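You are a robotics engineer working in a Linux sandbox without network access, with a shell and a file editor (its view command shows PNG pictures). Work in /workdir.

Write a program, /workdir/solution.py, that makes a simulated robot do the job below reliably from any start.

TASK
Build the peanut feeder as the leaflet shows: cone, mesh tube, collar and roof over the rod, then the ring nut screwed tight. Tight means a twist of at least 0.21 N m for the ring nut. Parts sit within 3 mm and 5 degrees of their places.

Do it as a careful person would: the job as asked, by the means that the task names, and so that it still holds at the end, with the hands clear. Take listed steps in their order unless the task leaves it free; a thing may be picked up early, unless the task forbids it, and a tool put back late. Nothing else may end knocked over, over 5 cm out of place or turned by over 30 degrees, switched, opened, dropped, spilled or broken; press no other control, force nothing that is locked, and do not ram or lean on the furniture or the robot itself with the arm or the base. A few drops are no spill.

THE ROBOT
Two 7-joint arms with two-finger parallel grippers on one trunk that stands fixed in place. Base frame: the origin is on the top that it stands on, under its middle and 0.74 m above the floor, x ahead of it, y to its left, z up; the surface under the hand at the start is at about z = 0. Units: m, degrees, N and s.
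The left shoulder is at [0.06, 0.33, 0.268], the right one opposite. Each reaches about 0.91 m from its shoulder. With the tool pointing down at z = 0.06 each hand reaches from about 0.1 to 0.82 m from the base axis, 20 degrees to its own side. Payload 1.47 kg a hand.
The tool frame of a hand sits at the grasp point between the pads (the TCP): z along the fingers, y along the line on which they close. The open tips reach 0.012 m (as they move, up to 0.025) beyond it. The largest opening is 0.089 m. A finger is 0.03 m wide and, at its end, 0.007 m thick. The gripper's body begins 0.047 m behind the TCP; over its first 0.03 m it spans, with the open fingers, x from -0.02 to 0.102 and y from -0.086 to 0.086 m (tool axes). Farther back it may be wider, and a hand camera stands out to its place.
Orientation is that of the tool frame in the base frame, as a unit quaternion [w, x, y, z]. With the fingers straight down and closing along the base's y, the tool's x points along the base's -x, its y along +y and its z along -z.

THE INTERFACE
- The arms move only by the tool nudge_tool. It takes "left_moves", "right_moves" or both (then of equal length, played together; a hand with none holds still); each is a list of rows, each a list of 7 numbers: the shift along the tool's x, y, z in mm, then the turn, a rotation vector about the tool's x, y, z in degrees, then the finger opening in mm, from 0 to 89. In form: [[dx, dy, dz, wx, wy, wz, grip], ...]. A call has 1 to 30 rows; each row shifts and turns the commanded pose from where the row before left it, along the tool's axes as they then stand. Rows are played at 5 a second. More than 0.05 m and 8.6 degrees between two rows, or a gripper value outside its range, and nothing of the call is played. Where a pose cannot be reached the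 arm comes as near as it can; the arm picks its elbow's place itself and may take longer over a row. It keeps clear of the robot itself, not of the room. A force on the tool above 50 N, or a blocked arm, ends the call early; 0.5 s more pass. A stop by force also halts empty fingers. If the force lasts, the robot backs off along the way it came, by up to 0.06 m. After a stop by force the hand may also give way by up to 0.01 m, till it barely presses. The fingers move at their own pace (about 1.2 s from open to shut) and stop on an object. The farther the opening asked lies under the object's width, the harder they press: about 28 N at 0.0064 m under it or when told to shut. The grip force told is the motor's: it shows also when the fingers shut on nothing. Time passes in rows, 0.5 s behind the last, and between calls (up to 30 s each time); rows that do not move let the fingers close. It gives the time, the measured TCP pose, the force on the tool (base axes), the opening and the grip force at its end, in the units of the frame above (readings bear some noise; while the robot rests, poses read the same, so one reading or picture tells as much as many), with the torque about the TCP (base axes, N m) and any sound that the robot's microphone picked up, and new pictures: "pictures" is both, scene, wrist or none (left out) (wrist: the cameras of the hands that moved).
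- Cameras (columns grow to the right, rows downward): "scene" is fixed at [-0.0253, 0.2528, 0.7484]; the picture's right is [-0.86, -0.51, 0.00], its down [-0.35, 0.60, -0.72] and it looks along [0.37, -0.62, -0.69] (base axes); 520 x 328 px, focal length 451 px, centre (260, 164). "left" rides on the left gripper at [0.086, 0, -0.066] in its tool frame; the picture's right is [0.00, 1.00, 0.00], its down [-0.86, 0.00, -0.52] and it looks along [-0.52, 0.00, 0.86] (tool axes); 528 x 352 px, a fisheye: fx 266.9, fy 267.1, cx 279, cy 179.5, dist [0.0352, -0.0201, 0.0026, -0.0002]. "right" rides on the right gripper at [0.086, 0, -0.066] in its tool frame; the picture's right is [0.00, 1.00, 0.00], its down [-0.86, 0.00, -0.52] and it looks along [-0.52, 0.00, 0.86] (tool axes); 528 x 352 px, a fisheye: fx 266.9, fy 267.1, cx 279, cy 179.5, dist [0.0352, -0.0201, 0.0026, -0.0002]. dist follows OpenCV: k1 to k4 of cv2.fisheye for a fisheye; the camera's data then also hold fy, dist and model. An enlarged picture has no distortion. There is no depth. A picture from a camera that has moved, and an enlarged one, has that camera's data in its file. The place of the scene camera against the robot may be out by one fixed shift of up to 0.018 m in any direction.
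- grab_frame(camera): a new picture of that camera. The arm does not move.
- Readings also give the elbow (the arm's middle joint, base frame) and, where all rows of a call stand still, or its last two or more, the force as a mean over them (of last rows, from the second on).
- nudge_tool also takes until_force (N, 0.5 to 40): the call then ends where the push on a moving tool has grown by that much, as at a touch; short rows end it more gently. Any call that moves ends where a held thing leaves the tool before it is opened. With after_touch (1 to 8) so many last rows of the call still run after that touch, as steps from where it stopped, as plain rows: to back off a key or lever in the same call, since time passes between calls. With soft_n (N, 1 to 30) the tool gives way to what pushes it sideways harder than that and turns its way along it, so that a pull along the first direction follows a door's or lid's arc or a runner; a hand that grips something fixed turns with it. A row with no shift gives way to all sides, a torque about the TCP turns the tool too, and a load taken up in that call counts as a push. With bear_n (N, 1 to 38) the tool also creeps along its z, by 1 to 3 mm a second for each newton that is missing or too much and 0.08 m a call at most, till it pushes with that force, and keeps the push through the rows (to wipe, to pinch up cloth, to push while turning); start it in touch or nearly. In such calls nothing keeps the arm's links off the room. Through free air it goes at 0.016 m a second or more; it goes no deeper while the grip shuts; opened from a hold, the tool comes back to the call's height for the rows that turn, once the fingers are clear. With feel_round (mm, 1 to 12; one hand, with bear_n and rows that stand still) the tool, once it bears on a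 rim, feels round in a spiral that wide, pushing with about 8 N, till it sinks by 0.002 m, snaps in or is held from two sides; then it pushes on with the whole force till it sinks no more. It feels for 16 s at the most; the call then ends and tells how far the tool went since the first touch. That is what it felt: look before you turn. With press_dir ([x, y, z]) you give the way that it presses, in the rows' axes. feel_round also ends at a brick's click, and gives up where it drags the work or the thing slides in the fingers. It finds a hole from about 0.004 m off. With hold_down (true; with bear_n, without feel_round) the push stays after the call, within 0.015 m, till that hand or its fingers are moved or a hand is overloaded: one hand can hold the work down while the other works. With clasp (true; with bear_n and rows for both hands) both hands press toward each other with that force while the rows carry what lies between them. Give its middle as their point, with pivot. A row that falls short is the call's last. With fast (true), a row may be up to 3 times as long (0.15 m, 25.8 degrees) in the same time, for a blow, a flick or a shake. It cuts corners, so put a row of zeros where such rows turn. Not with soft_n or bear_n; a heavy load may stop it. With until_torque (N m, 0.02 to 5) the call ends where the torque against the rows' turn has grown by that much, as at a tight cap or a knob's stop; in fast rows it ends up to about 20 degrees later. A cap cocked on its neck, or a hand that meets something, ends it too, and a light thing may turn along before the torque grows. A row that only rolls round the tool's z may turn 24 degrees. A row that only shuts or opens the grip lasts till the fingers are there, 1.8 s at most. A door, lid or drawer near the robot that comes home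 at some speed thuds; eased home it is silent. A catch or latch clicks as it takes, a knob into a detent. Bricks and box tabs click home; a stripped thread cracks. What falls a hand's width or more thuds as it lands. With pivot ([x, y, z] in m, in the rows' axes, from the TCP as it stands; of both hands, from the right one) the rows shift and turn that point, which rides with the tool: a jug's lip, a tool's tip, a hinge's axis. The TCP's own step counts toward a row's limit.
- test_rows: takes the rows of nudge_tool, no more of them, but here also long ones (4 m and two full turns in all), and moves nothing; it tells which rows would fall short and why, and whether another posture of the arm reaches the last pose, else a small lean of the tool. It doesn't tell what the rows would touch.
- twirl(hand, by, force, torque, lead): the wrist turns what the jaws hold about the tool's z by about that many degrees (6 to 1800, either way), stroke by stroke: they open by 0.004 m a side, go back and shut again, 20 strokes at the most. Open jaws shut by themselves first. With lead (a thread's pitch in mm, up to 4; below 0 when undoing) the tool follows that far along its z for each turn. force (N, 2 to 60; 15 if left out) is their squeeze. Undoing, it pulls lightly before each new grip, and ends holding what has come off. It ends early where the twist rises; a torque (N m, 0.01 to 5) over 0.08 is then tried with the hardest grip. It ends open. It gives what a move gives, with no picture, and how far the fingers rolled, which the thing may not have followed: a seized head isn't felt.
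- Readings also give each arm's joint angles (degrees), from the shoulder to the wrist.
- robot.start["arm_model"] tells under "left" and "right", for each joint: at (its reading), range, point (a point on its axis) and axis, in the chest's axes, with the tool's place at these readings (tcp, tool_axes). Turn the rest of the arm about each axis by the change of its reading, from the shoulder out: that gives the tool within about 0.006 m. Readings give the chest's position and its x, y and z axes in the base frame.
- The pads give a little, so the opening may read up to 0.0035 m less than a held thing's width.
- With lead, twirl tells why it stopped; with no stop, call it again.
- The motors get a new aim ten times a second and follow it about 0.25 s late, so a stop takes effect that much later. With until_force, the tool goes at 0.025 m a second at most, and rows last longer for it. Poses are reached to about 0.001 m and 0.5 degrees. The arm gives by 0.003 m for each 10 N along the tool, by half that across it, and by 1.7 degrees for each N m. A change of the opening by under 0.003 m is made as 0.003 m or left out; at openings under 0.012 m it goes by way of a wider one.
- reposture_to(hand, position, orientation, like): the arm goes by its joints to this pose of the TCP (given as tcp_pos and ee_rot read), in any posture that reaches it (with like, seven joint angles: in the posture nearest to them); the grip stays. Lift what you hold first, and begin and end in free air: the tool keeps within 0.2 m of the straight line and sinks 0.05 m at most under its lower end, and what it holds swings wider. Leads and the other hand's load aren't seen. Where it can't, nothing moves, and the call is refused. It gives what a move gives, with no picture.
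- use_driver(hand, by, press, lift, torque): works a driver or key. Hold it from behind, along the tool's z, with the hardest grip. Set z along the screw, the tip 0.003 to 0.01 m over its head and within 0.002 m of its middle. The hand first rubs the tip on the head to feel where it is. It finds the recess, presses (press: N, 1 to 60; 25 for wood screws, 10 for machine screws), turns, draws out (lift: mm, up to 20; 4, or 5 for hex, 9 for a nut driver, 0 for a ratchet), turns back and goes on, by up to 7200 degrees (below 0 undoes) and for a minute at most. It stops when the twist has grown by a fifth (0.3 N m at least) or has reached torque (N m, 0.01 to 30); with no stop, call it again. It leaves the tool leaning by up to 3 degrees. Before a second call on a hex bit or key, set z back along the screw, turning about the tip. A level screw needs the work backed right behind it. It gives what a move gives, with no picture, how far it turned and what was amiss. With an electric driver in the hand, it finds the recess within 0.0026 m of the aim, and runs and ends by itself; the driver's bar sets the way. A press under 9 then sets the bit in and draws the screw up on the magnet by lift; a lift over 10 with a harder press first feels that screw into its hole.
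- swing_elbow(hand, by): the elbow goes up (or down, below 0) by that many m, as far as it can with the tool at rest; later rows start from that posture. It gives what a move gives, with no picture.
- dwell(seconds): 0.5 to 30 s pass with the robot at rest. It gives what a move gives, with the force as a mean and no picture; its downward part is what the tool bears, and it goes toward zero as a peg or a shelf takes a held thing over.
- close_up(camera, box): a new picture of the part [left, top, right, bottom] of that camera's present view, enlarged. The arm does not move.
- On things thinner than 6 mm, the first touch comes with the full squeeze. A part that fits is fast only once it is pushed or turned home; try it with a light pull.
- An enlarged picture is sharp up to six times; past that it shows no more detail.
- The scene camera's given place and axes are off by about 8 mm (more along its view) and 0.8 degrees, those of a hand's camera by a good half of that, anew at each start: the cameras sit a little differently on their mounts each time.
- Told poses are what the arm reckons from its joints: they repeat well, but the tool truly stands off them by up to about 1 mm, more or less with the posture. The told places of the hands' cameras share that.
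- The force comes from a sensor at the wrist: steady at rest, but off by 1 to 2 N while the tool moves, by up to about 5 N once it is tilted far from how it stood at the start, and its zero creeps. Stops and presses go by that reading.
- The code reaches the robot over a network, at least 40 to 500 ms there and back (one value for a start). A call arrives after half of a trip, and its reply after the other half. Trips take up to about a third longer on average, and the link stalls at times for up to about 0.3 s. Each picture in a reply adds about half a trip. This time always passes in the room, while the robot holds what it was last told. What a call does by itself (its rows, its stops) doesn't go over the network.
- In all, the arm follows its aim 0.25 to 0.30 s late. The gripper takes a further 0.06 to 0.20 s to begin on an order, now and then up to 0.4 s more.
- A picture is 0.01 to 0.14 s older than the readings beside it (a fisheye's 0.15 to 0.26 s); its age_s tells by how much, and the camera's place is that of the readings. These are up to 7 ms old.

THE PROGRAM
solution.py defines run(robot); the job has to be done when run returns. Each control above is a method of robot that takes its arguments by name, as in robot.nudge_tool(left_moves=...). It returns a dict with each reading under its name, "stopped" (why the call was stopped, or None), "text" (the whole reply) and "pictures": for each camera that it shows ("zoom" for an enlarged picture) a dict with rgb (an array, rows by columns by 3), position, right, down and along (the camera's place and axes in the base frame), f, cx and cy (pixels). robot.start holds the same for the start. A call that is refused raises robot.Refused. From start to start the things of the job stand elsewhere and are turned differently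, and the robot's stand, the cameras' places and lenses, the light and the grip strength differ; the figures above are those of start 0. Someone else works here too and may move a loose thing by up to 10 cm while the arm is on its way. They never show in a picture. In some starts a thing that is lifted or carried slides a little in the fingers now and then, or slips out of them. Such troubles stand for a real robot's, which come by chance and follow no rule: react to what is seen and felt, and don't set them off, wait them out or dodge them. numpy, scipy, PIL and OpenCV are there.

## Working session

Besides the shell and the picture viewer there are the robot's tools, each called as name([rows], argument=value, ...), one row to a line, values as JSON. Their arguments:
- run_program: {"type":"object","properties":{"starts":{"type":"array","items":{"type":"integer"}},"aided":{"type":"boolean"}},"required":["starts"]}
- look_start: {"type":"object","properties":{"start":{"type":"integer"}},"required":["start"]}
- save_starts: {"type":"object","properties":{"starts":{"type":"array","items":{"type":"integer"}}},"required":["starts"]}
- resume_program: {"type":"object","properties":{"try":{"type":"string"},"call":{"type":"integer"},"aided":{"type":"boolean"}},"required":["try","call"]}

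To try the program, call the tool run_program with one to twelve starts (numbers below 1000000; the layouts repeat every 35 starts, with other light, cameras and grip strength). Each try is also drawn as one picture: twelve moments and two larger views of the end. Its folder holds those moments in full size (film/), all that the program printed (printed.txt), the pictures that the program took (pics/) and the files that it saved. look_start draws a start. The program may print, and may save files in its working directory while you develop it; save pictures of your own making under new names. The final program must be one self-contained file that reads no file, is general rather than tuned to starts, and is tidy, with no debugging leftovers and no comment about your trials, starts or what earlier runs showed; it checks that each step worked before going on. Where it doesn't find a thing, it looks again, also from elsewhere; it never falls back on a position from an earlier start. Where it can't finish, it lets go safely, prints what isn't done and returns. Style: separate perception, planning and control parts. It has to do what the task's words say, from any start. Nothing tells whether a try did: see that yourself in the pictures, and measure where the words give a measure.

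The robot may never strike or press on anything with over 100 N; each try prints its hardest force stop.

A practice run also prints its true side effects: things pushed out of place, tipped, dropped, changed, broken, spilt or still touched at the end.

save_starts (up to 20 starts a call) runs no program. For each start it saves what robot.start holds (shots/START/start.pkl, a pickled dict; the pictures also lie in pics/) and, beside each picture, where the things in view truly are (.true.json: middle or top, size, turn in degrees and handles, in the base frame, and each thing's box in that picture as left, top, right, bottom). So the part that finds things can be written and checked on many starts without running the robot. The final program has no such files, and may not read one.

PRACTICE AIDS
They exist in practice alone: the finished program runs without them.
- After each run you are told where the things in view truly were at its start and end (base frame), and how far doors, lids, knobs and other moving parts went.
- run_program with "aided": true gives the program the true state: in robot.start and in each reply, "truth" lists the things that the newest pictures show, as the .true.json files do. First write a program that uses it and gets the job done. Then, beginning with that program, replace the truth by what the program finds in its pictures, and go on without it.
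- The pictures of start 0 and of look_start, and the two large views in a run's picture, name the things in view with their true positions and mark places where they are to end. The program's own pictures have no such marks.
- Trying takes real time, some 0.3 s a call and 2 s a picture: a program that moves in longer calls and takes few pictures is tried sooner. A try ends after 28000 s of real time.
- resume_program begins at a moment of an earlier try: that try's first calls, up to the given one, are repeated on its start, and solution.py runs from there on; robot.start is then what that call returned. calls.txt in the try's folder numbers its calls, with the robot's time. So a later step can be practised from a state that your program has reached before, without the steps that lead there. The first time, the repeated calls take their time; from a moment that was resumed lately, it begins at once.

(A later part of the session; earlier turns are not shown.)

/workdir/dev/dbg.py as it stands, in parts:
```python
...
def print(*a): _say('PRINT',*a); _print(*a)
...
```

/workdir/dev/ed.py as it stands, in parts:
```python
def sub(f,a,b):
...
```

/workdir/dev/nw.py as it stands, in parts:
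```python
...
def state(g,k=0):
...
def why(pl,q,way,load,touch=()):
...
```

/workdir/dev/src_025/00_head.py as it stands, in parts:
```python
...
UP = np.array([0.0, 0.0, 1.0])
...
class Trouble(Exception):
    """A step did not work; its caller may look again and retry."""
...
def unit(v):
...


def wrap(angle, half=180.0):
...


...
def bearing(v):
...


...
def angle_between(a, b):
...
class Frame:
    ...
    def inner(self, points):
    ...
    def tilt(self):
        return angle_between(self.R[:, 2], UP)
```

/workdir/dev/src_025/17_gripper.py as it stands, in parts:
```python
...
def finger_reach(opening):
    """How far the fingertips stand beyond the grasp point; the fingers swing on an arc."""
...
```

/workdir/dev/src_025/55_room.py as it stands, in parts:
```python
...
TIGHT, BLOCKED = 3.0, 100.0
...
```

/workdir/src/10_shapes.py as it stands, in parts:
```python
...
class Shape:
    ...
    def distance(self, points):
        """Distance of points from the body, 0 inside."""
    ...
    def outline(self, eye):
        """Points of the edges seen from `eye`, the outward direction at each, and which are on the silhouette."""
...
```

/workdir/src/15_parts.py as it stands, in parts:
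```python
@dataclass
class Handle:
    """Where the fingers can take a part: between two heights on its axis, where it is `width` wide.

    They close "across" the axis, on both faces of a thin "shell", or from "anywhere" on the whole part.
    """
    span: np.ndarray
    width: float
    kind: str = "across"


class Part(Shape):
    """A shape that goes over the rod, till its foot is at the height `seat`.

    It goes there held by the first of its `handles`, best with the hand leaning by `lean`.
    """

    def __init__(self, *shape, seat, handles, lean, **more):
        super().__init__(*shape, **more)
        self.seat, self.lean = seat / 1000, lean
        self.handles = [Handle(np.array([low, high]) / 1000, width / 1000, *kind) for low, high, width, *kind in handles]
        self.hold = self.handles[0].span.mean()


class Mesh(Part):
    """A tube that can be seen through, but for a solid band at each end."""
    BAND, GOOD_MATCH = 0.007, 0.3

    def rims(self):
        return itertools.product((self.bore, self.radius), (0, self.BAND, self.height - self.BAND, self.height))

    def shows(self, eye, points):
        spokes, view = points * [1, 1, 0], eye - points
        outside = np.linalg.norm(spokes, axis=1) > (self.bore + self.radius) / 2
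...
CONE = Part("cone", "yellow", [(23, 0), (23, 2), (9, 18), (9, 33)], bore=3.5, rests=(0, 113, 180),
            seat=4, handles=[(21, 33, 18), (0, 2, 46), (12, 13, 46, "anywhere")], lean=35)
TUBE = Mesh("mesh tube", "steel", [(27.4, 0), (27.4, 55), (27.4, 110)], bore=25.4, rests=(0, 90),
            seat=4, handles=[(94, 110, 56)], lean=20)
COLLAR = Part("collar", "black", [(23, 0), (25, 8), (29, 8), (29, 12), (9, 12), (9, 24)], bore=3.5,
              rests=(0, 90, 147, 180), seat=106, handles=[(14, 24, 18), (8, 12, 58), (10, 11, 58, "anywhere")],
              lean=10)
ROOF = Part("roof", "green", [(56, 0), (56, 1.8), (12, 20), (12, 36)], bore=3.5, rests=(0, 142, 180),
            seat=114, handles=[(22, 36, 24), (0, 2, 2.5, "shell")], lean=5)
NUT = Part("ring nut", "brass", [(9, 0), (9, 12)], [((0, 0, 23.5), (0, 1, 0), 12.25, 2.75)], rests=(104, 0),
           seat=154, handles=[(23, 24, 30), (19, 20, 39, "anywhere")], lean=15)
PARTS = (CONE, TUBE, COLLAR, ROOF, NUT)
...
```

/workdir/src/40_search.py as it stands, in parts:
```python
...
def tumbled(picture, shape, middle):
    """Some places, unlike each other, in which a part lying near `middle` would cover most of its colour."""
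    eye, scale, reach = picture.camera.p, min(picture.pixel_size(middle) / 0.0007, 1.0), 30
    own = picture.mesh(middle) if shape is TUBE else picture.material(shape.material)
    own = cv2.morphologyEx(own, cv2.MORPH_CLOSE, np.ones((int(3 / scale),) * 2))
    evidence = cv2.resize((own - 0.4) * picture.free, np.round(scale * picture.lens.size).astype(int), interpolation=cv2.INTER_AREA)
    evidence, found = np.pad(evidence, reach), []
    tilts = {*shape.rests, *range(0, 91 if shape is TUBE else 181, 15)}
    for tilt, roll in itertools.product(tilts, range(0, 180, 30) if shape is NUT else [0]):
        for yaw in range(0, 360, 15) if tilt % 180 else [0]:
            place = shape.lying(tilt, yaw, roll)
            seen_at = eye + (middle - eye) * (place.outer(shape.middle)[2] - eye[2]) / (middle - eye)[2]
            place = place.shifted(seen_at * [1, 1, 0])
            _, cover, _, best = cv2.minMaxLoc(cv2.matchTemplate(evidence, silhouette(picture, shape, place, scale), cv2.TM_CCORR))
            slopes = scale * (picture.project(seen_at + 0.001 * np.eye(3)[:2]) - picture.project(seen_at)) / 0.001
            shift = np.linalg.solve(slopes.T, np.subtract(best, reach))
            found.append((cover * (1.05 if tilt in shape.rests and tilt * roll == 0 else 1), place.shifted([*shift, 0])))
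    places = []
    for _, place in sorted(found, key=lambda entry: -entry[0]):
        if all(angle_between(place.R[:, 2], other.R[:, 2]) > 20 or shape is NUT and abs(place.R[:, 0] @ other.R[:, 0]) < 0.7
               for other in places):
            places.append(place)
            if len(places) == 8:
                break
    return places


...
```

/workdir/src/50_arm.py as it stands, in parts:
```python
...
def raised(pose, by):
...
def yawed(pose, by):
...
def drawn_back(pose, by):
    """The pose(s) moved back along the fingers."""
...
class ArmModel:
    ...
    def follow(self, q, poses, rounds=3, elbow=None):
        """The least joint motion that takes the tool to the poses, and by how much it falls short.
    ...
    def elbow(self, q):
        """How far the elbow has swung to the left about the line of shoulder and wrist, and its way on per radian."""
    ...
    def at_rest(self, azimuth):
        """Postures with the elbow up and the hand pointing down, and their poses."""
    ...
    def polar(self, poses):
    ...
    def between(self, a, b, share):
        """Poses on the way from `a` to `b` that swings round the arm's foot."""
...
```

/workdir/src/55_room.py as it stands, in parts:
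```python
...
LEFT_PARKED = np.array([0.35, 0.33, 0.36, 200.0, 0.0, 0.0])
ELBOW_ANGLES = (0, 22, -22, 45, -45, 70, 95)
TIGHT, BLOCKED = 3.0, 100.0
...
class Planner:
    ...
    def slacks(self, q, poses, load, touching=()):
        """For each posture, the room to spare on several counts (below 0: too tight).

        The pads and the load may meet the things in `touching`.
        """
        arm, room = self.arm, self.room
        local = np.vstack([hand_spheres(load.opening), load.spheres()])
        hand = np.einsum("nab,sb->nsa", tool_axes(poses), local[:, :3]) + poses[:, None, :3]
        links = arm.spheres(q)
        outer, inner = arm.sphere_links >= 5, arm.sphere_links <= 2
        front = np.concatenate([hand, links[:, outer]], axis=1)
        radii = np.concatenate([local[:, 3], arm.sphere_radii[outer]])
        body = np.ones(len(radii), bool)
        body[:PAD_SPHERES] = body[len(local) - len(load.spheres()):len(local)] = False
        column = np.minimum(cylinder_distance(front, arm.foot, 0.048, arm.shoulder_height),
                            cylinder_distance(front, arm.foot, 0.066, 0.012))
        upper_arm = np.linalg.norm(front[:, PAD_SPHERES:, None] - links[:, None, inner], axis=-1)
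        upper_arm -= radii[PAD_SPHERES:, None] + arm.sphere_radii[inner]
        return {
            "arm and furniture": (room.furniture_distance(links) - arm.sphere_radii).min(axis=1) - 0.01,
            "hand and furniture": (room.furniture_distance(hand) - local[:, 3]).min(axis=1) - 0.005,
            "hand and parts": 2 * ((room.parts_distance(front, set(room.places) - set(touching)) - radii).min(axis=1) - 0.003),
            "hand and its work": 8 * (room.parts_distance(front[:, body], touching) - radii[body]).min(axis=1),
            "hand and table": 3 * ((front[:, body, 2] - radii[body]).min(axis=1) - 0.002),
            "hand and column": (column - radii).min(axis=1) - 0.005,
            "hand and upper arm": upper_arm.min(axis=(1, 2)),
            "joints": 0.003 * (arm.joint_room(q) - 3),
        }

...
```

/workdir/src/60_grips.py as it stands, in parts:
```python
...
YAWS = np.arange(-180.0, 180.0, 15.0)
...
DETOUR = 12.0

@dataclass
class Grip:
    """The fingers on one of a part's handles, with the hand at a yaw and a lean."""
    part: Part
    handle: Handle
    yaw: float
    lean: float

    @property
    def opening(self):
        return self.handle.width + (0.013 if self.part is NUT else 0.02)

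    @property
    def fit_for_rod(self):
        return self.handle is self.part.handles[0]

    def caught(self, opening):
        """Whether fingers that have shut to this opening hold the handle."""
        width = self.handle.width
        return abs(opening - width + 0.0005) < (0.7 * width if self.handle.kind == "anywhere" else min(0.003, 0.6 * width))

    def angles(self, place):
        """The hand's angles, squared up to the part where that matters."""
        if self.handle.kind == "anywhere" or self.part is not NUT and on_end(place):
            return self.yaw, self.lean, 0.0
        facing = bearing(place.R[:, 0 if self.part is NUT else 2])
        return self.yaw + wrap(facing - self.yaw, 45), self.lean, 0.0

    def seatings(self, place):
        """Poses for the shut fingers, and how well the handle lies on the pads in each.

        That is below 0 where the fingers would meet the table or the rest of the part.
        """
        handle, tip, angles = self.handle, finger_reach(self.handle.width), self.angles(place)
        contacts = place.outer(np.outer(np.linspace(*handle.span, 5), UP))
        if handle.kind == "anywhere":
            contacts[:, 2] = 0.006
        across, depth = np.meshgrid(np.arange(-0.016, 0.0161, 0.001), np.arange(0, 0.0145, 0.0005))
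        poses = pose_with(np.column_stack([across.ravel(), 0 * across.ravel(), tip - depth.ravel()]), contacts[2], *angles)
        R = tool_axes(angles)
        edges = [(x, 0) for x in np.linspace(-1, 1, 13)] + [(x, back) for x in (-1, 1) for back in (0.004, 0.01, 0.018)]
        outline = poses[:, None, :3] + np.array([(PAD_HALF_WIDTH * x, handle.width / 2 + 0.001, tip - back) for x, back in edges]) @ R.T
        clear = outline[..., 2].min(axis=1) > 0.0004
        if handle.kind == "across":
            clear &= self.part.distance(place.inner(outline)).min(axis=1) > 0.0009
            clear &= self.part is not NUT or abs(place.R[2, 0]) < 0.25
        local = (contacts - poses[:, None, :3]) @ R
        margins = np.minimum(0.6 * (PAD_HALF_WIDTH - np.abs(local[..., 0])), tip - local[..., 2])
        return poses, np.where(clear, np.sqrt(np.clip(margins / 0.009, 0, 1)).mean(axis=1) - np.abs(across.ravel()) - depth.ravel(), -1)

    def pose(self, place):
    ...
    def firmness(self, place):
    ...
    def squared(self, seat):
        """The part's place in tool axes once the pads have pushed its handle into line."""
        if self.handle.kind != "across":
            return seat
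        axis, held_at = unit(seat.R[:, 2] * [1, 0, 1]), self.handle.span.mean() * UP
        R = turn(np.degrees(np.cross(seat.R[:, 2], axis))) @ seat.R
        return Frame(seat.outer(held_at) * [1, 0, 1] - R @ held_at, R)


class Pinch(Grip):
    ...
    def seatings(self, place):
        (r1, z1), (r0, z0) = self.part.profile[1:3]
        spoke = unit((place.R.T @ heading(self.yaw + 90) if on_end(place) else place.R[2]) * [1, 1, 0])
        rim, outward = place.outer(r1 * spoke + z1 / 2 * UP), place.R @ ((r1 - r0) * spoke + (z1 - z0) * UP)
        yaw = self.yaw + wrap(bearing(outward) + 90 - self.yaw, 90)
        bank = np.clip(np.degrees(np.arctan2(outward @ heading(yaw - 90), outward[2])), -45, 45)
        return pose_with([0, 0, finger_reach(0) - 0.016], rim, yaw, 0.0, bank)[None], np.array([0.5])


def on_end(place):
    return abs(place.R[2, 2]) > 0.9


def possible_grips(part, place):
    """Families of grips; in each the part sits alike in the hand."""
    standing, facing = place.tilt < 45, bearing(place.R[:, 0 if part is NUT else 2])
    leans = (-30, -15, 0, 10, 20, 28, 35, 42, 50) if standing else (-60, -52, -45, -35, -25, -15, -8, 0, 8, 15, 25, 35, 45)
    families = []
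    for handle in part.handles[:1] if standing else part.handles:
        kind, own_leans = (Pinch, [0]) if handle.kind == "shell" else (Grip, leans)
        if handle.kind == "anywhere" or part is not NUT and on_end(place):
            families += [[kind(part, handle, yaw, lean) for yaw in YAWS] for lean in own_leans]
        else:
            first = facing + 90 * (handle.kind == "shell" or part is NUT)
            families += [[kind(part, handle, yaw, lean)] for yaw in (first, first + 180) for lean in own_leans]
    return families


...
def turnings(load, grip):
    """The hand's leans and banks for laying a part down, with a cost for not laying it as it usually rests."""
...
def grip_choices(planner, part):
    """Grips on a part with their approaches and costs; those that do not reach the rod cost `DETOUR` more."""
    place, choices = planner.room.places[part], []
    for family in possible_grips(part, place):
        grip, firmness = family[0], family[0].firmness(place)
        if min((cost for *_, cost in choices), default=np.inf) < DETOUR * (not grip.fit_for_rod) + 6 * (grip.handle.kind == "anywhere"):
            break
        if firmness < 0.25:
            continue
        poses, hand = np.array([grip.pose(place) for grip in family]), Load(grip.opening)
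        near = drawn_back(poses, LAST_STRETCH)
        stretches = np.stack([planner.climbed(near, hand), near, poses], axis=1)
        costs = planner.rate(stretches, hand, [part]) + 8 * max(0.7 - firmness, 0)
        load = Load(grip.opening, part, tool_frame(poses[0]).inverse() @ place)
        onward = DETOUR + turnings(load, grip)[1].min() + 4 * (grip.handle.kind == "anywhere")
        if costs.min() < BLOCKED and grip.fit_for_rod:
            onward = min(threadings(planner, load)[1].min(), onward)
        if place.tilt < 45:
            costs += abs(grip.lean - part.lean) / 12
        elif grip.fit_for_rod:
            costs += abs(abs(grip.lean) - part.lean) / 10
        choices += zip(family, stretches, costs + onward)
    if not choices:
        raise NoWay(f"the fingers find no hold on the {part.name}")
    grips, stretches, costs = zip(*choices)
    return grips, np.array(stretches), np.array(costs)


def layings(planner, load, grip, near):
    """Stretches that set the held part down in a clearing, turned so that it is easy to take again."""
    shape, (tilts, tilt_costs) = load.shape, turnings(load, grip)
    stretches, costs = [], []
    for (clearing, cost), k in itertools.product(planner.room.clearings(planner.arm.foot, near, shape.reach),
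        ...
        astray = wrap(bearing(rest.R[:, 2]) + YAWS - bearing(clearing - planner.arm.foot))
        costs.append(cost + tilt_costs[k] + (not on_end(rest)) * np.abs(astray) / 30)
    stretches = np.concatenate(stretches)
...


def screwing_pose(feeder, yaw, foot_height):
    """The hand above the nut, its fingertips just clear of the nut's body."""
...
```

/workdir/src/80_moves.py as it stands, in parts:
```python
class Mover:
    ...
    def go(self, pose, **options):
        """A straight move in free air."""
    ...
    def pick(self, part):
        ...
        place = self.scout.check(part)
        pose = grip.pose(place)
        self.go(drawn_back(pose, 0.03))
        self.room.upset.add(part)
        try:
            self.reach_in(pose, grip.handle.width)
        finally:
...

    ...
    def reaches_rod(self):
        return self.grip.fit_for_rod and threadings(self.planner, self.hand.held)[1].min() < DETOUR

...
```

View /workdir/dev/a.png

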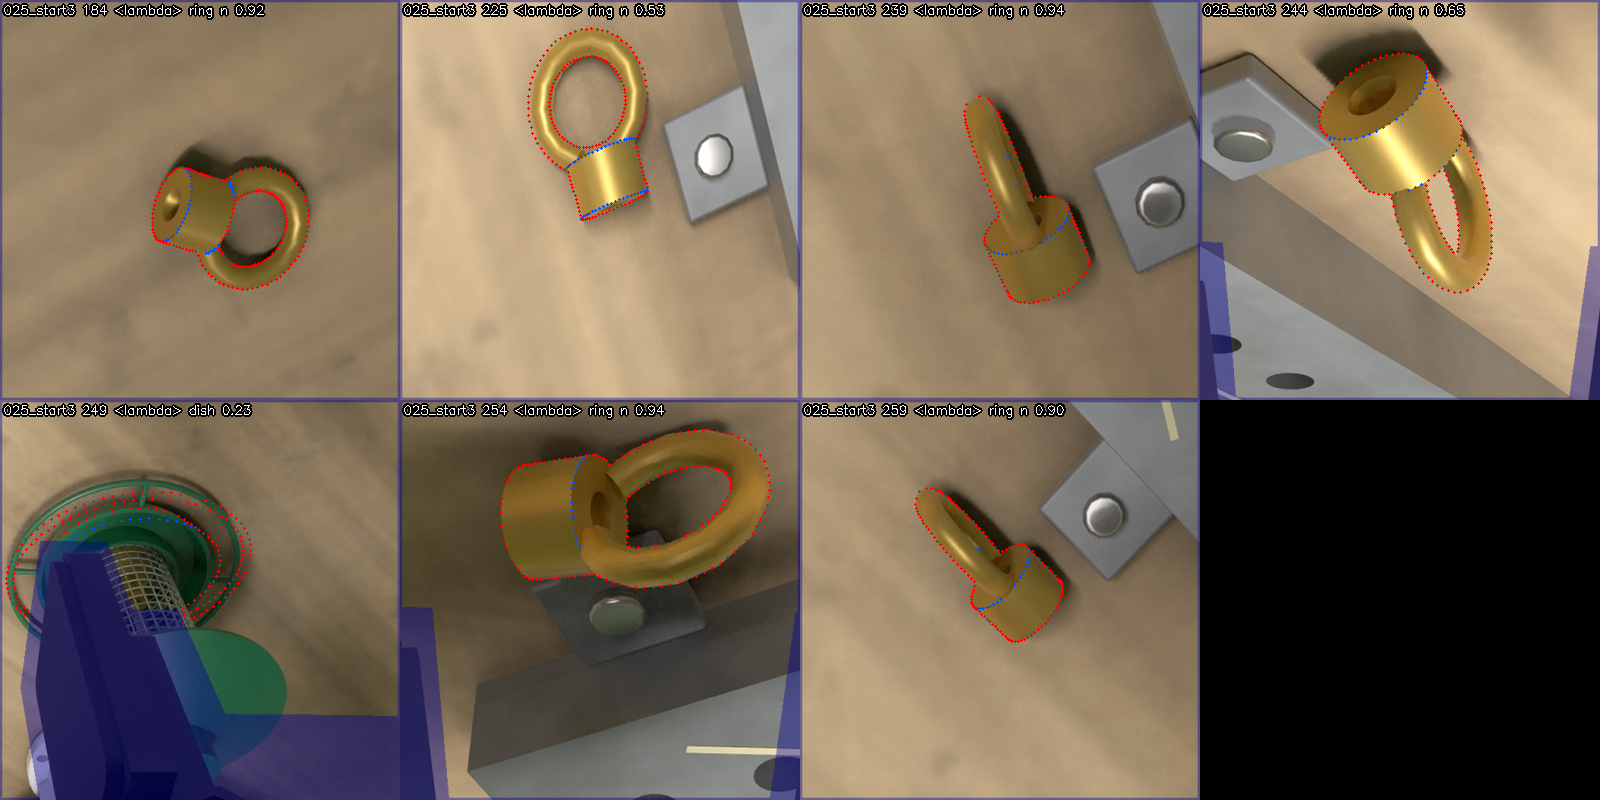

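```bash
cd /workdir && cat > /tmp/e.py <<'E'
from ed import sub
sub('15_parts.py','''@dataclass
class Handle:
    """Where the fingers can take a part: between two heights on its axis, where it is `width` wide.

    They close "across" the axis, on both faces of a thin "shell", or from "anywhere" on the whole part.
    """
    span: np.ndarray
    width: float
    kind: str = "across"


class Part(Shape):
    """A shape that goes over the rod, till its foot is at the height `seat`.

    It goes there held by the first of its `handles`, best with the hand leaning by `lean`.
    """

    def __init__(self, *shape, seat, handles, lean, **more):
        super().__init__(*shape, **more)
        self.seat, self.lean = seat / 1000, lean
        self.handles = [Handle(np.array([low, high]) / 1000, width / 1000, *kind) for low, high, width, *kind in handles]
        self.hold = self.handles[0].span.mean()
''','''class Handle:
    """Where the fingers can take a part: between two heights on its axis, where it is `width` wide (in mm).

    They close on a "round" piece, on a ring's "rim" or "faces", on both sides of a thin "shell",
    or from "anywhere" on the whole part.
    """

    def __init__(self, low, high, width, kind="round"):
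        self.span, self.width, self.kind = np.array([low, high]) / 1000, width / 1000, kind

    def closing(self, place):
        """The line along which the fingers have to close, or None if any level one will do."""
        if self.kind in ("rim", "faces"):
            return place.R[:, int(self.kind == "faces")]
        if self.kind == "anywhere" or place.on_end:
            return None
        across = unit(np.cross(UP, place.R[:, 2]))
        return np.cross(across, UP) if self.kind == "shell" else across


class Part(Shape):
    """A shape that goes over the rod, till its foot is at the height `seat`.

    It goes there held by one of its `handles`, best with the hand leaning by `lean`.
    The `spare` handles serve to move or turn it when it lies badly.
    """

    def __init__(self, *shape, seat, lean, handles, spare=(), **more):
        super().__init__(*shape, **more)
        self.seat, self.lean, self.handles, self.spare = seat / 1000, lean, list(handles), list(spare)
        self.hold = self.handles[0].span.mean()
''')
sub('15_parts.py','''seat=4, handles=[(21, 33, 18), (0, 2, 46), (12, 13, 46, "anywhere")], lean=35)''','''seat=4, lean=35, handles=[Handle(21, 33, 18)], spare=[Handle(0, 2, 46), Handle(12, 13, 46, "anywhere")])''')
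sub('15_parts.py','''seat=4, handles=[(94, 110, 56)], lean=20)''','''seat=4, lean=20, handles=[Handle(94, 110, 56)])''')
sub('15_parts.py','''seat=106, handles=[(14, 24, 18), (8, 12, 58), (10, 11, 58, "anywhere")],
              lean=10)''','''seat=106, lean=10, handles=[Handle(14, 24, 18)],
              spare=[Handle(8, 12, 58), Handle(10, 11, 58, "anywhere")])''')
sub('15_parts.py','''seat=114, handles=[(22, 36, 24), (0, 2, 2.5, "shell")], lean=5)''','''seat=114, lean=5, handles=[Handle(22, 36, 24)], spare=[Handle(0, 2, 2.5, "shell")])''')
sub('15_parts.py','''seat=154, handles=[(23, 24, 30), (19, 20, 39, "anywhere")], lean=15)''','''seat=154, lean=15, handles=[Handle(23, 24, 30, "rim"), Handle(22, 36, 5.5, "faces")],
           spare=[Handle(19, 20, 39, "anywhere")])''')
sub('00_head.py','''        return angle_between(self.R[:, 2], UP)
''','''        return angle_between(self.R[:, 2], UP)

    @property
    def on_end(self):
        return abs(self.R[2, 2]) > 0.9
''')
sub('60_grips.py','''        return self.handle.width + (0.013 if self.part is NUT else 0.02)

    @property
    def fit_for_rod(self):
        return self.handle is self.part.handles[0]

    def caught(self, opening):
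        """Whether fingers that have shut to this opening hold the handle."""
        width = self.handle.width
        return abs(opening - width + 0.0005) < (0.7 * width if self.handle.kind == "anywhere" else min(0.003, 0.6 * width))

    def angles(self, place):
        """The hand's angles, squared up to the part where that matters."""
        if self.handle.kind == "anywhere" or self.part is not NUT and on_end(place):
            return self.yaw, self.lean, 0.0
        facing = bearing(place.R[:, 0 if self.part is NUT else 2])
        return self.yaw + wrap(facing - self.yaw, 45), self.lean, 0.0
''','''        return self.handle.width + (0.013 if self.handle.kind == "rim" else 0.02)

    @property
    def detour(self):
        """What it costs if the part has to be laid down and taken again before it can go over the rod."""
        return 0 if self.handle in self.part.handles else DETOUR + 6 * (self.handle.kind == "anywhere")

    def caught(self, opening):
        """Whether fingers that have shut to this opening hold the handle."""
        if self.handle.kind == "anywhere":
            return opening > 0.004
        return abs(opening - self.handle.width + 0.0005) < min(0.003, 0.6 * self.handle.width)

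    def angles(self, place):
        """The hand's angles, squared up to the part where that matters."""
        closing = self.handle.closing(place)
        return self.yaw + (0 if closing is None else wrap(bearing(closing) + 90 - self.yaw, 90)), self.lean, 0.0
''')
sub('60_grips.py','''        if handle.kind == "across":
            clear &= self.part.distance(place.inner(outline)).min(axis=1) > 0.0009
            clear &= self.part is not NUT or abs(place.R[2, 0]) < 0.25
''','''        if handle.kind != "anywhere":
            clear &= self.part.distance(place.inner(outline)).min(axis=1) > 0.0009
''')
sub('60_grips.py','''        if self.handle.kind != "across":
            return seat''','''        if self.handle.kind in ("shell", "anywhere"):
            return seat''')
sub('60_grips.py','if on_end(place) else place.R[2]','if place.on_end else place.R[2]')
sub('60_grips.py','''def on_end(place):
    return abs(place.R[2, 2]) > 0.9


''','')
sub('60_grips.py','(not on_end(rest))','(not rest.on_end)')
sub('60_grips.py','''    standing, facing = place.tilt < 45, bearing(place.R[:, 0 if part is NUT else 2])
''','''    standing = place.tilt < 45
''')
sub('60_grips.py','''    for handle in part.handles[:1] if standing else part.handles:
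        kind, own_leans = (Pinch, [0]) if handle.kind == "shell" else (Grip, leans)
        if handle.kind == "anywhere" or part is not NUT and on_end(place):
            families += [[kind(part, handle, yaw, lean) for yaw in YAWS] for lean in own_leans]
        else:
            first = facing + 90 * (handle.kind == "shell" or part is NUT)
            families += [[kind(part, handle, yaw, lean)] for yaw in (first, first + 180) for lean in own_leans]
''','''    for handle in part.handles + part.spare * (not standing):
        kind, own_leans = (Pinch, [0]) if handle.kind == "shell" else (Grip, leans)
        closing = handle.closing(place)
        if closing is None:
            families += [[kind(part, handle, yaw, lean) for yaw in YAWS] for lean in own_leans]
        elif abs(closing[2]) < 0.25:
            families += [[kind(part, handle, bearing(closing) + side, lean)] for side in (-90, 90) for lean in own_leans]
''')
sub('60_grips.py','''        if min((cost for *_, cost in choices), default=np.inf) < DETOUR * (not grip.fit_for_rod) + 6 * (grip.handle.kind == "anywhere"):
            break
        if firmness < 0.25:
            continue
''','''        if firmness < 0.25 or any(cost < grip.detour for *_, cost in choices):
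            continue
''')
sub('60_grips.py','''        onward = DETOUR + turnings(load, grip)[1].min() + 4 * (grip.handle.kind == "anywhere")
        if costs.min() < BLOCKED and grip.fit_for_rod:''','''        onward = max(grip.detour, DETOUR) + turnings(load, grip)[1].min()
        if costs.min() < BLOCKED and not grip.detour:''')
sub('60_grips.py','elif grip.fit_for_rod:','elif not grip.detour:')
sub('80_moves.py','return self.grip.fit_for_rod and','return not self.grip.detour and')
sub('40_search.py','abs(place.R[:, 0] @ other.R[:, 0]) < 0.7','abs(place.R[:, 0] @ other.R[:, 0]) < 0.9')
sub('40_search.py','if len(places) == 8:','if len(places) == 10:')
E
PYTHONPATH=dev python3 /tmp/e.py; grep -n "fit_for_rod\|on_end" src/* dev/t_plan.py dev/t_grip.py; cat dev/t_grip.py; cd dev; export OMP_NUM_THREADS=1 OPENBLAS_NUM_THREADS=1; python3 t_tum.py 025_start3:225,239; cat t_plan.py
```

```text
src/00_head.py:99:    def on_end(self):
src/15_parts.py:15:        if self.kind == "anywhere" or place.on_end:
src/60_grips.py:85:        spoke = unit((place.R.T @ heading(self.yaw + 90) if place.on_end else place.R[2]) * [1, 1, 0])
src/60_grips.py:169:        costs.append(cost + tilt_costs[k] + (not rest.on_end) * np.abs(astray) / 30)
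dev/t_plan.py:16:        o+=' | %s %.2f L%d%s %.1f/%.1f'%(part.name[:2],r,g[i].lean,'e' if not g[i].fit_for_rod else ('(%d)'%load.upright[0] if part is NUT else ''),c[i],t); room.stack.append((part,part.seat))
import glob,types,sys,numpy as np
def ld(d,n):
    S=types.ModuleType(n); sys.modules[n]=S; exec(''.join(open(f).read() for f in sorted(glob.glob(d+'/*.py'))),S.__dict__); return S
N,O=ld('/workdir/src','N'),ld('/workdir/dev/src_v2','O')
for k in range(5):
    pn,po=N.PARTS[k],O.PARTS[k]
    for lean in ((0,10,20,35,50,-30) if k<4 else (-45,-15,0,15,45)):
        pl=pn.lying(pn.rests[0],0); tw=90 if k==4 else 0
        g=N.Grip(pn,pn.handles[0],tw,lean); a=g.pose(pl); b=O.Grip(po,tw,lean).pose(O.Frame(pl.p,pl.R))
        print(pn.name,lean,(1000*a[:3]).round(1),(1000*b[:3]).round(1),'firm %.2f'%g.firmness(pl),'tip %.1f'%(1000*N.tool_frame(a).outer(N.fingertips(g.handle.width))[:,2].min()))
pl=N.NUT.lying(104,0)
for lean in (-30,0,30):
    g=N.Grip(N.NUT,N.NUT.handles[1],0,lean); print('ends',lean,(1000*g.pose(pl)[:3]).round(1),(1000*O.Grip(O.NUT,0,lean,True).pose(O.Frame(pl.p,pl.R))[:3]).round(1),g.firmness(pl))
025_start3 225 ring nut true tilt 96 err [-1.3 -1.1  1.1] 3.9+0.9s
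     104>96:0.25/0.52 89>92:0.40/0.72 75>77:0.22/0.45 89>88:0.21/0.39 89>90:0.23/0.45 59>60:0.13/0.30 75>83:0.26/0.56 104>97:0.22/0.46 119>114:0.22/0.50 89>91:0.22/0.43
025_start3 239 ring nut true tilt 74 err [-0.3 -0.6 -0.1] 2.9+0.9s
     75>74:0.60/0.95 135>136:0.32/0.65 45>44:0.19/0.51 104>102:0.26/0.47 165>164:0.19/0.49 165>167:0.21/0.54 135>133:0.20/0.46 75>73:0.31/0.48 29>30:0.20/0.45 45>45:0.32/0.67
exec(open('/workdir/dev/z10.py').read().split('if __name__')[0]); from lay import layout
def true_room(s):
    T=layout(s); st=pickle.load(open(f'/workdir/shots/{s}/start.pkl','rb')); rb=Rb(); rb.start=st
    A=ArmModel(st,'right'); h=Hand(rb,'right',A); room=Room(right_edge([Eyes(rb,h).first]),.7)
    for n,t in T.items():
        if n in NAMES: room.places[NAMES[n]]=true_place(NAMES[n],t)
        elif 'leaflet' in n:
            R=turn([0,0,t['yaw']+90]); room.leaflets.append(Leaflet(Frame(np.array(t['centre'])*[1,1,0]-R[:,0]*.0965,R)))
    room.front_wall=max([l.foot.p[0] for l in room.leaflets],default=.5)+.205
    return A,h,room
def one(s):
    A,h,room=true_room(s); pl=Planner(A,room); o='%2d r%.2f'%(s,np.linalg.norm(room.places[DISH].p-A.foot))
    for part in PARTS:
        g,S,c=grip_choices(pl,part); i=c.argmin(); P0=room.places[part]; load=Load(g[i].opening,part,tool_frame(g[i].pose(P0)).inverse()@P0); r=np.linalg.norm((room.places[part].p-A.foot)[:2])
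        room.places.pop(part); t=threadings(pl,load)[1].min()
        o+=' | %s %.2f L%d%s %.1f/%.1f'%(part.name[:2],r,g[i].lean,'e' if not g[i].fit_for_rod else ('(%d)'%load.upright[0] if part is NUT else ''),c[i],t); room.stack.append((part,part.seat))
    return o+' | scr %.1f'%strokes(pl)[1].min()
if len(sys.argv)>1 and sys.argv[1]=='all':
    import multiprocessing as mp; t=time.time()
    for o in mp.Pool(2).map(one,[int(a) for a in sys.argv[2:]] or range(35)): print(o)
    print(time.time()-t)
```

```bash
cd /workdir && cat > /tmp/e.py <<'E'
from ed import sub
sub('60_grips.py','''        elif abs(closing[2]) < 0.25:
''','''        else:
''')
sub('60_grips.py','''        That is below 0 where the fingers would meet the table or the rest of the part.
        """
        handle, tip, angles = self.handle, finger_reach(self.handle.width), self.angles(place)
''','''        That is below 0 where the fingers would meet the table or the rest of the part, or close askew.
        """
        handle, tip, angles = self.handle, finger_reach(self.handle.width), self.angles(place)
''')
sub('60_grips.py','''        clear = outline[..., 2].min(axis=1) > 0.0004
''','''        closing = handle.closing(place)
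        clear = (outline[..., 2].min(axis=1) > 0.0004) & (closing is None or abs(closing[2]) < 0.25)
''')
sub('80_moves.py','''        pose = grip.pose(place)
        self.go(drawn_back(pose, 0.03))
''','''        pose = grip.pose(place)
        if abs(wrap(pose[3] - hand.pose[3])) > 20 or grip.firmness(place) < 0.15:
            raise Trouble(f"the {part.name} lies otherwise than it seemed")
        self.go(drawn_back(pose, 0.03))
''')
E
PYTHONPATH=dev python3 /tmp/e.py; sed -i 's/not g\[i\].fit_for_rod/g[i].detour/' dev/t_plan.py; bash dev/build.sh; cd dev; export OMP_NUM_THREADS=1 OPENBLAS_NUM_THREADS=1; python3 t_plan.py all
```

```text
 0 r0.23 | co 0.28 L42 1.1/0.0 | me 0.38 L20 0.0/0.0 | co 0.25 L10 1.1/0.0 | ro 0.36 L10 0.4/0.0 | ri 0.30 L15(-89) 0.4/0.0 | scr 0.0
 1 r0.24 | co 0.34 L42 1.1/0.0 | me 0.20 L20 0.0/0.0 | co 0.10 L35 6.5/0.0 | ro 0.45 L0 0.4/0.0 | ri 0.39 L15(-89) 0.4/0.0 | scr 0.0
 2 r0.35 | co 0.27 L42 1.1/0.0 | me 0.32 L20 0.0/0.0 | co 0.16 L28 3.3/0.0 | ro 0.46 L0 0.4/0.0 | ri 0.32 L8(-96) 1.2/0.0 | scr 0.0
 3 r0.19 | co 0.33 L42 1.3/0.0 | me 0.32 L20 0.0/0.0 | co 0.38 L10 2.6/0.1 | ro 0.37 L10 0.4/0.0 | ri 0.29 L15(119) 14.0/320.0 | scr 1.2
 4 r0.30 | co 0.38 L42 1.1/0.0 | me 0.28 L20 0.0/0.0 | co 0.18 L20 2.8/0.0 | ro 0.32 L0 0.4/0.0 | ri 0.38 L15(-89) 0.5/0.0 | scr 0.0
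 5 r0.35 | co 0.25 L42 1.1/0.0 | me 0.37 L20 0.0/0.0 | co 0.46 L0 0.8/0.0 | ro 0.15 L28 2.9/0.0 | ri 0.42 L15(-89) 1.5/0.0 | scr 0.0
 6 r0.27 | co 0.40 L42 1.1/0.0 | me 0.24 L20 0.0/0.0 | co 0.19 L20 3.2/0.0 | ro 0.33 L0 0.4/0.0 | ri 0.26 L-8(-112) 4.6/0.6 | scr 0.0
 7 r0.24 | co 0.28 L42 1.1/0.0 | me 0.44 L20 0.0/0.0 | co 0.18 L20 2.8/0.0 | ro 0.39 L10 0.4/0.0 | ri 0.16 L35(139) 16.9/319.9 | scr 0.0
 8 r0.32 | co 0.26 L42 1.1/0.0 | me 0.33 L20 0.0/0.0 | co 0.23 L10 1.4/0.0 | ro 0.39 L0 0.4/0.0 | ri 0.53 L-45(-149) 19.9/307.1 | scr 0.0
 9 r0.30 | co 0.46 L42 1.1/0.0 | me 0.43 L20 0.0/0.0 | co 0.12 L35 4.2/0.0 | ro 0.29 L10 0.4/0.0 | ri 0.42 L-8(-112) 4.0/0.0 | scr 0.4
10 r0.35 | co 0.25 L42 1.1/0.0 | me 0.45 L20 0.0/0.0 | co 0.18 L20 2.8/0.0 | ro 0.33 L0 0.4/0.0 | ri 0.23 L0(-104) 3.2/0.0 | scr 0.0
11 r0.36 | co 0.39 L42 1.1/0.0 | me 0.31 L20 0.0/0.0 | co 0.22 L10 1.8/0.0 | ro 0.36 L10 0.9/0.0 | ri 0.20 L25(129) 14.1/319.5 | scr 0.0
12 r0.29 | co 0.66 L42 4.6/0.0 | me 0.37 L20 0.0/0.0 | co 0.20 L20 2.5/0.0 | ro 0.32 L10 0.4/0.0 | ri 0.18 L25(129) 14.8/319.6 | scr 1.1
13 r0.33 | co 0.22 L42 1.1/0.0 | me 0.32 L20 0.0/0.0 | co 0.14 L35 3.9/0.0 | ro 0.20 L20 1.8/0.0 | ri 0.33 L15(-89) 2.2/0.0 | scr 0.0
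14 r0.43 | co 0.38 L42 1.1/0.0 | me 0.20 L20 0.0/0.0 | co 0.28 L10 1.3/0.3 | ro 0.15 L28 4.5/1.6 | ri 0.35 L15(-89) 0.4/0.0 | scr 2.5
15 r0.19 | co 0.38 L42 1.1/0.0 | me 0.28 L20 0.0/0.0 | co 0.50 L10 1.2/0.1 | ro 0.33 L10 0.4/0.0 | ri 0.21 L15(-89) 0.4/0.0 | scr 0.1
16 r0.30 | co 0.16 L42 1.1/0.0 | me 0.43 L20 0.0/0.0 | co 0.14 L35 3.9/0.0 | ro 0.48 L0 0.4/0.0 | ri 0.30 L15(-89) 0.4/0.0 | scr 0.0
17 r0.16 | co 0.15 L42 1.1/0.0 | me 0.37 L20 0.1/0.1 | co 0.30 L10 1.9/0.8 | ro 0.44 L10 0.7/0.3 | ri 0.36 L15(-89) 1.3/0.7 | scr 0.6
18 r0.35 | co 0.16 L42 1.1/0.0 | me 0.27 L20 0.0/0.0 | co 0.28 L0 1.0/0.0 | ro 0.43 L0 0.4/0.0 | ri 0.31 L15(-89) 0.4/0.0 | scr 0.0
19 r0.37 | co 0.36 L42 1.1/0.0 | me 0.22 L20 0.0/0.0 | co 0.12 L35 4.2/0.0 | ro 0.31 L0 0.4/0.0 | ri 0.13 L-45(59) 5.0/0.0 | scr 0.0
20 r0.35 | co 0.20 L42 1.1/0.0 | me 0.33 L20 0.0/0.0 | co 0.46 L0 0.8/0.0 | ro 0.18 L20 2.0/0.0 | ri 0.49 L15(-89) 0.4/0.0 | scr 0.0
21 r0.18 | co 0.34 L42 1.2/0.0 | me 0.39 L28 0.9/0.2 | co 0.26 L10 2.5/1.4 | ro 0.39 L10 1.3/0.9 | ri 0.39 L15(-89) 0.4/0.0 | scr 1.6
22 r0.16 | co 0.37 L35 6.5/2.7 | me 0.36 L20 1.0/1.0 | co 0.42 L10 2.5/1.4 | ro 0.33 L10 1.6/1.1 | ri 0.13 L-35e 21.1/307.3 | scr 305.7
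23 r0.17 | co 0.50 L42 1.1/0.0 | me 0.39 L20 0.0/0.0 | co 0.17 L35 4.5/0.0 | ro 0.39 L10 0.6/0.2 | ri 0.27 L-8(-112) 2.9/0.5 | scr 0.4
24 r0.30 | co 0.45 L42 2.5/0.0 | me 0.37 L20 0.0/0.0 | co 0.28 L20 2.8/0.0 | ro 0.23 L10 1.1/0.0 | ri 0.31 L15(-89) 0.4/0.0 | scr 0.5
25 r0.33 | co 0.48 L42 1.1/0.0 | me 0.46 L20 0.0/0.0 | co 0.19 L20 2.5/0.0 | ro 0.21 L10 1.6/0.0 | ri 0.40 L15(-89) 0.5/0.1 | scr 0.0
26 r0.22 | co 0.32 L42 1.1/0.0 | me 0.44 L20 0.0/0.0 | co 0.18 L20 2.8/0.0 | ro 0.40 L10 0.4/0.0 | ri 0.47 L15(-89) 0.9/0.0 | scr 0.0
27 r0.30 | co 0.09 L42 2.9/0.0 | me 0.23 L20 0.0/0.0 | co 0.17 L28 3.3/0.0 | ro 0.22 L10 1.1/0.0 | ri 0.53 L15(119) 12.6/319.0 | scr 0.0
28 r0.35 | co 0.19 L42 1.1/0.0 | me 0.34 L20 0.0/0.0 | co 0.39 L10 1.2/0.0 | ro 0.41 L0 0.4/0.0 | ri 0.29 L15(-89) 0.4/0.0 | scr 0.0
29 r0.44 | co 0.37 L42 1.1/0.0 | me 0.55 L20 0.0/0.0 | co 0.27 L10 1.1/0.0 | ro 0.28 L10 0.4/0.0 | ri 0.15 L45(-59) 8.6/0.0 | scr 0.0
30 r0.26 | co 0.20 L42 1.1/0.0 | me 0.32 L20 0.0/0.0 | co 0.14 L28 3.9/0.0 | ro 0.34 L0 0.4/0.0 | ri 0.23 L-8(-112) 3.1/0.1 | scr 0.0
31 r0.33 | co 0.13 L42 1.1/0.0 | me 0.32 L20 0.0/0.0 | co 0.28 L0 0.9/0.0 | ro 0.49 L0 0.4/0.0 | ri 0.20 L15(-89) 0.7/0.0 | scr 0.0
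32 r0.37 | co 0.42 L42 1.1/0.0 | me 0.20 L20 0.0/0.0 | co 0.39 L0 0.8/0.0 | ro 0.19 L20 1.8/0.0 | ri 0.49 L15(-89) 0.4/0.0 | scr 0.0
33 r0.35 | co 0.30 L42 1.1/0.0 | me 0.40 L20 0.0/0.0 | co 0.15 L28 3.5/0.0 | ro 0.35 L0 0.4/0.0 | ri 0.20 L8(-96) 3.9/0.0 | scr 0.0
34 r0.18 | co 0.28 L42 1.1/0.0 | me 0.17 L20 0.0/0.0 | co 0.36 L10 1.3/0.2 | ro 0.29 L10 0.4/0.0 | ri 0.45 L25e 20.1/304.5 | scr 0.2
232.64324188232422
```

```bash
cd /workdir/dev && cat > t_el.py <<'E'
from nw import *
pl,d,load,touch=state(sys.argv[1]); arm=pl.arm
feeder=pl.room.places[S.DISH]; print(feeder.p)
for yaw in (85,-5):
  pose=S.screwing_pose(feeder,float(yaw),S.NUT.seat); top=S.raised(pose,.06)[None]
  first=arm.polar(top); q,rest=arm.at_rest(first[:,1])
  for share in np.linspace(0,1,9)[1:]: q,sh=arm.follow(q,arm.between(rest,top,share),rounds=2)
  for el in (45,60,70,80,95,110):
    q2,sh=arm.follow(q,top,rounds=8,elbow=el)
    print(yaw,el,np.degrees(q2).round(),'%.3f'%sh[0],arm.elbow(q2)[0].round(),end=' ')
    for a,b in ((top[0],pose),(pose,S.yawed(pose,-90))):
        q2,r=why(pl,q2,np.array([a,b]),load,touch); q2=q2[None]; print(arm.elbow(q2)[0].round(),r,end=' ')
    print()
E
OMP_NUM_THREADS=1 python3 t_el.py 025_start22
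```

```text
[ 0.187 -0.225  0.   ]
85 45 [[ 10. -73.  17. 158.  16.  94. -69.]] 0.000 [45.] [45.] {'least': -44, 'arm and furniture': -44} [81.] {'least': -20, 'arm and furniture': -20, 'hand and upper arm': 4} 
85 60 [[ -1. -76.  22. 157.  22.  97. -78.]] 0.000 [60.] [59.] {'least': 7} [94.] {'least': -5, 'hand and upper arm': -5} 
85 70 [[ -9. -79.  25. 157.  25. 101. -84.]] 0.000 [70.] [69.] {'least': 7} [103.] {'least': -12, 'hand and upper arm': -12} 
85 80 [[-17. -83.  28. 156.  29. 104. -90.]] 0.000 [80.] [80.] {'least': -1, 'hand and upper arm': -1} [112.] {'least': -17, 'arm and furniture': -12, 'hand and upper arm': -17} 
85 95 [[ -29.  -90.   30.  155.   33.  111. -101.]] 0.000 [95.] [95.] {'least': -11, 'hand and upper arm': -11} [126.] {'least': -28, 'arm and furniture': -28, 'hand and upper arm': -22, 'joints': -5} 
85 110 [[ -42.  -97.   31.  153.   36.  119. -112.]] 0.000 [110.] [112.] {'least': -13, 'arm and furniture': -13, 'hand and upper arm': -12} [129.] {'least': -33, 'arm and furniture': -33, 'hand and upper arm': -23, 'joints': -11} 
-5 45 [[ 10. -73.  17. 158.  16.  94.  21.]] 0.000 [45.] [45.] {'least': -44, 'arm and furniture': -44} [81.] {'least': -20, 'arm and furniture': -20, 'hand and upper arm': 4} 
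-5 60 [[ -1. -76.  22. 157.  22.  97.  12.]] 0.000 [60.] [59.] {'least': 7} [94.] {'least': -5, 'hand and upper arm': -5} 
-5 70 [[ -9. -79.  25. 157.  25. 101.   6.]] 0.000 [70.] [69.] {'least': 14} [103.] {'least': -11, 'hand and upper arm': -11} 
-5 80 [[-17. -83.  28. 156.  29. 104.  -0.]] 0.000 [80.] [80.] {'least': 5} [112.] {'least': -16, 'arm and furniture': -12, 'hand and upper arm': -16} 
-5 95 [[-29. -90.  30. 155.  33. 111. -11.]] 0.000 [95.] [95.] {'least': -5, 'hand and upper arm': -5} [126.] {'least': -28, 'arm and furniture': -28, 'hand and upper arm': -21, 'joints': -5} 
-5 110 [[-42. -97.  31. 153.  36. 119. -22.]] 0.000 [110.] [112.] {'least': -13, 'arm and furniture': -13, 'hand and upper arm': -9} [129.] {'least': -33, 'arm and furniture': -33, 'hand and upper arm': -22, 'joints': -11} 
```

```bash
cd /workdir && cat > /tmp/e.py <<'E'
from ed import sub
sub('55_room.py','ELBOW_ANGLES = (0, 22, -22, 45, -45, 70, 95)','ELBOW_ANGLES = (0, 20, -20, 40, -40, 60, 80)')
sub('55_room.py','upper_arm.min(axis=(1, 2)),','upper_arm.min(axis=(1, 2)) + 0.015,')
E
PYTHONPATH=dev python3 /tmp/e.py; bash dev/build.sh; cd dev; export OMP_NUM_THREADS=1 OPENBLAS_NUM_THREADS=1; python3 t_plan.py all 22 34 17 8; rm -rf src_027; cp -r ../src src_027
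```

```text
22 r0.16 | co 0.37 L35 6.5/2.7 | me 0.36 L20 1.0/1.0 | co 0.42 L10 2.2/1.1 | ro 0.33 L10 1.5/1.0 | ri 0.13 L-35e 21.1/307.3 | scr 2.6
34 r0.18 | co 0.28 L42 1.1/0.0 | me 0.17 L20 0.0/0.0 | co 0.36 L10 1.3/0.2 | ro 0.29 L10 0.4/0.0 | ri 0.45 L25e 20.1/304.5 | scr 0.2
17 r0.16 | co 0.15 L42 1.1/0.0 | me 0.37 L20 0.1/0.1 | co 0.30 L10 1.9/0.8 | ro 0.44 L10 0.7/0.3 | ri 0.36 L15(-89) 0.6/0.0 | scr 0.6
 8 r0.32 | co 0.26 L42 1.1/0.0 | me 0.33 L20 0.0/0.0 | co 0.23 L10 1.4/0.0 | ro 0.39 L0 0.4/0.0 | ri 0.53 L-45(-149) 19.9/307.1 | scr 0.0
33.66105937957764
```

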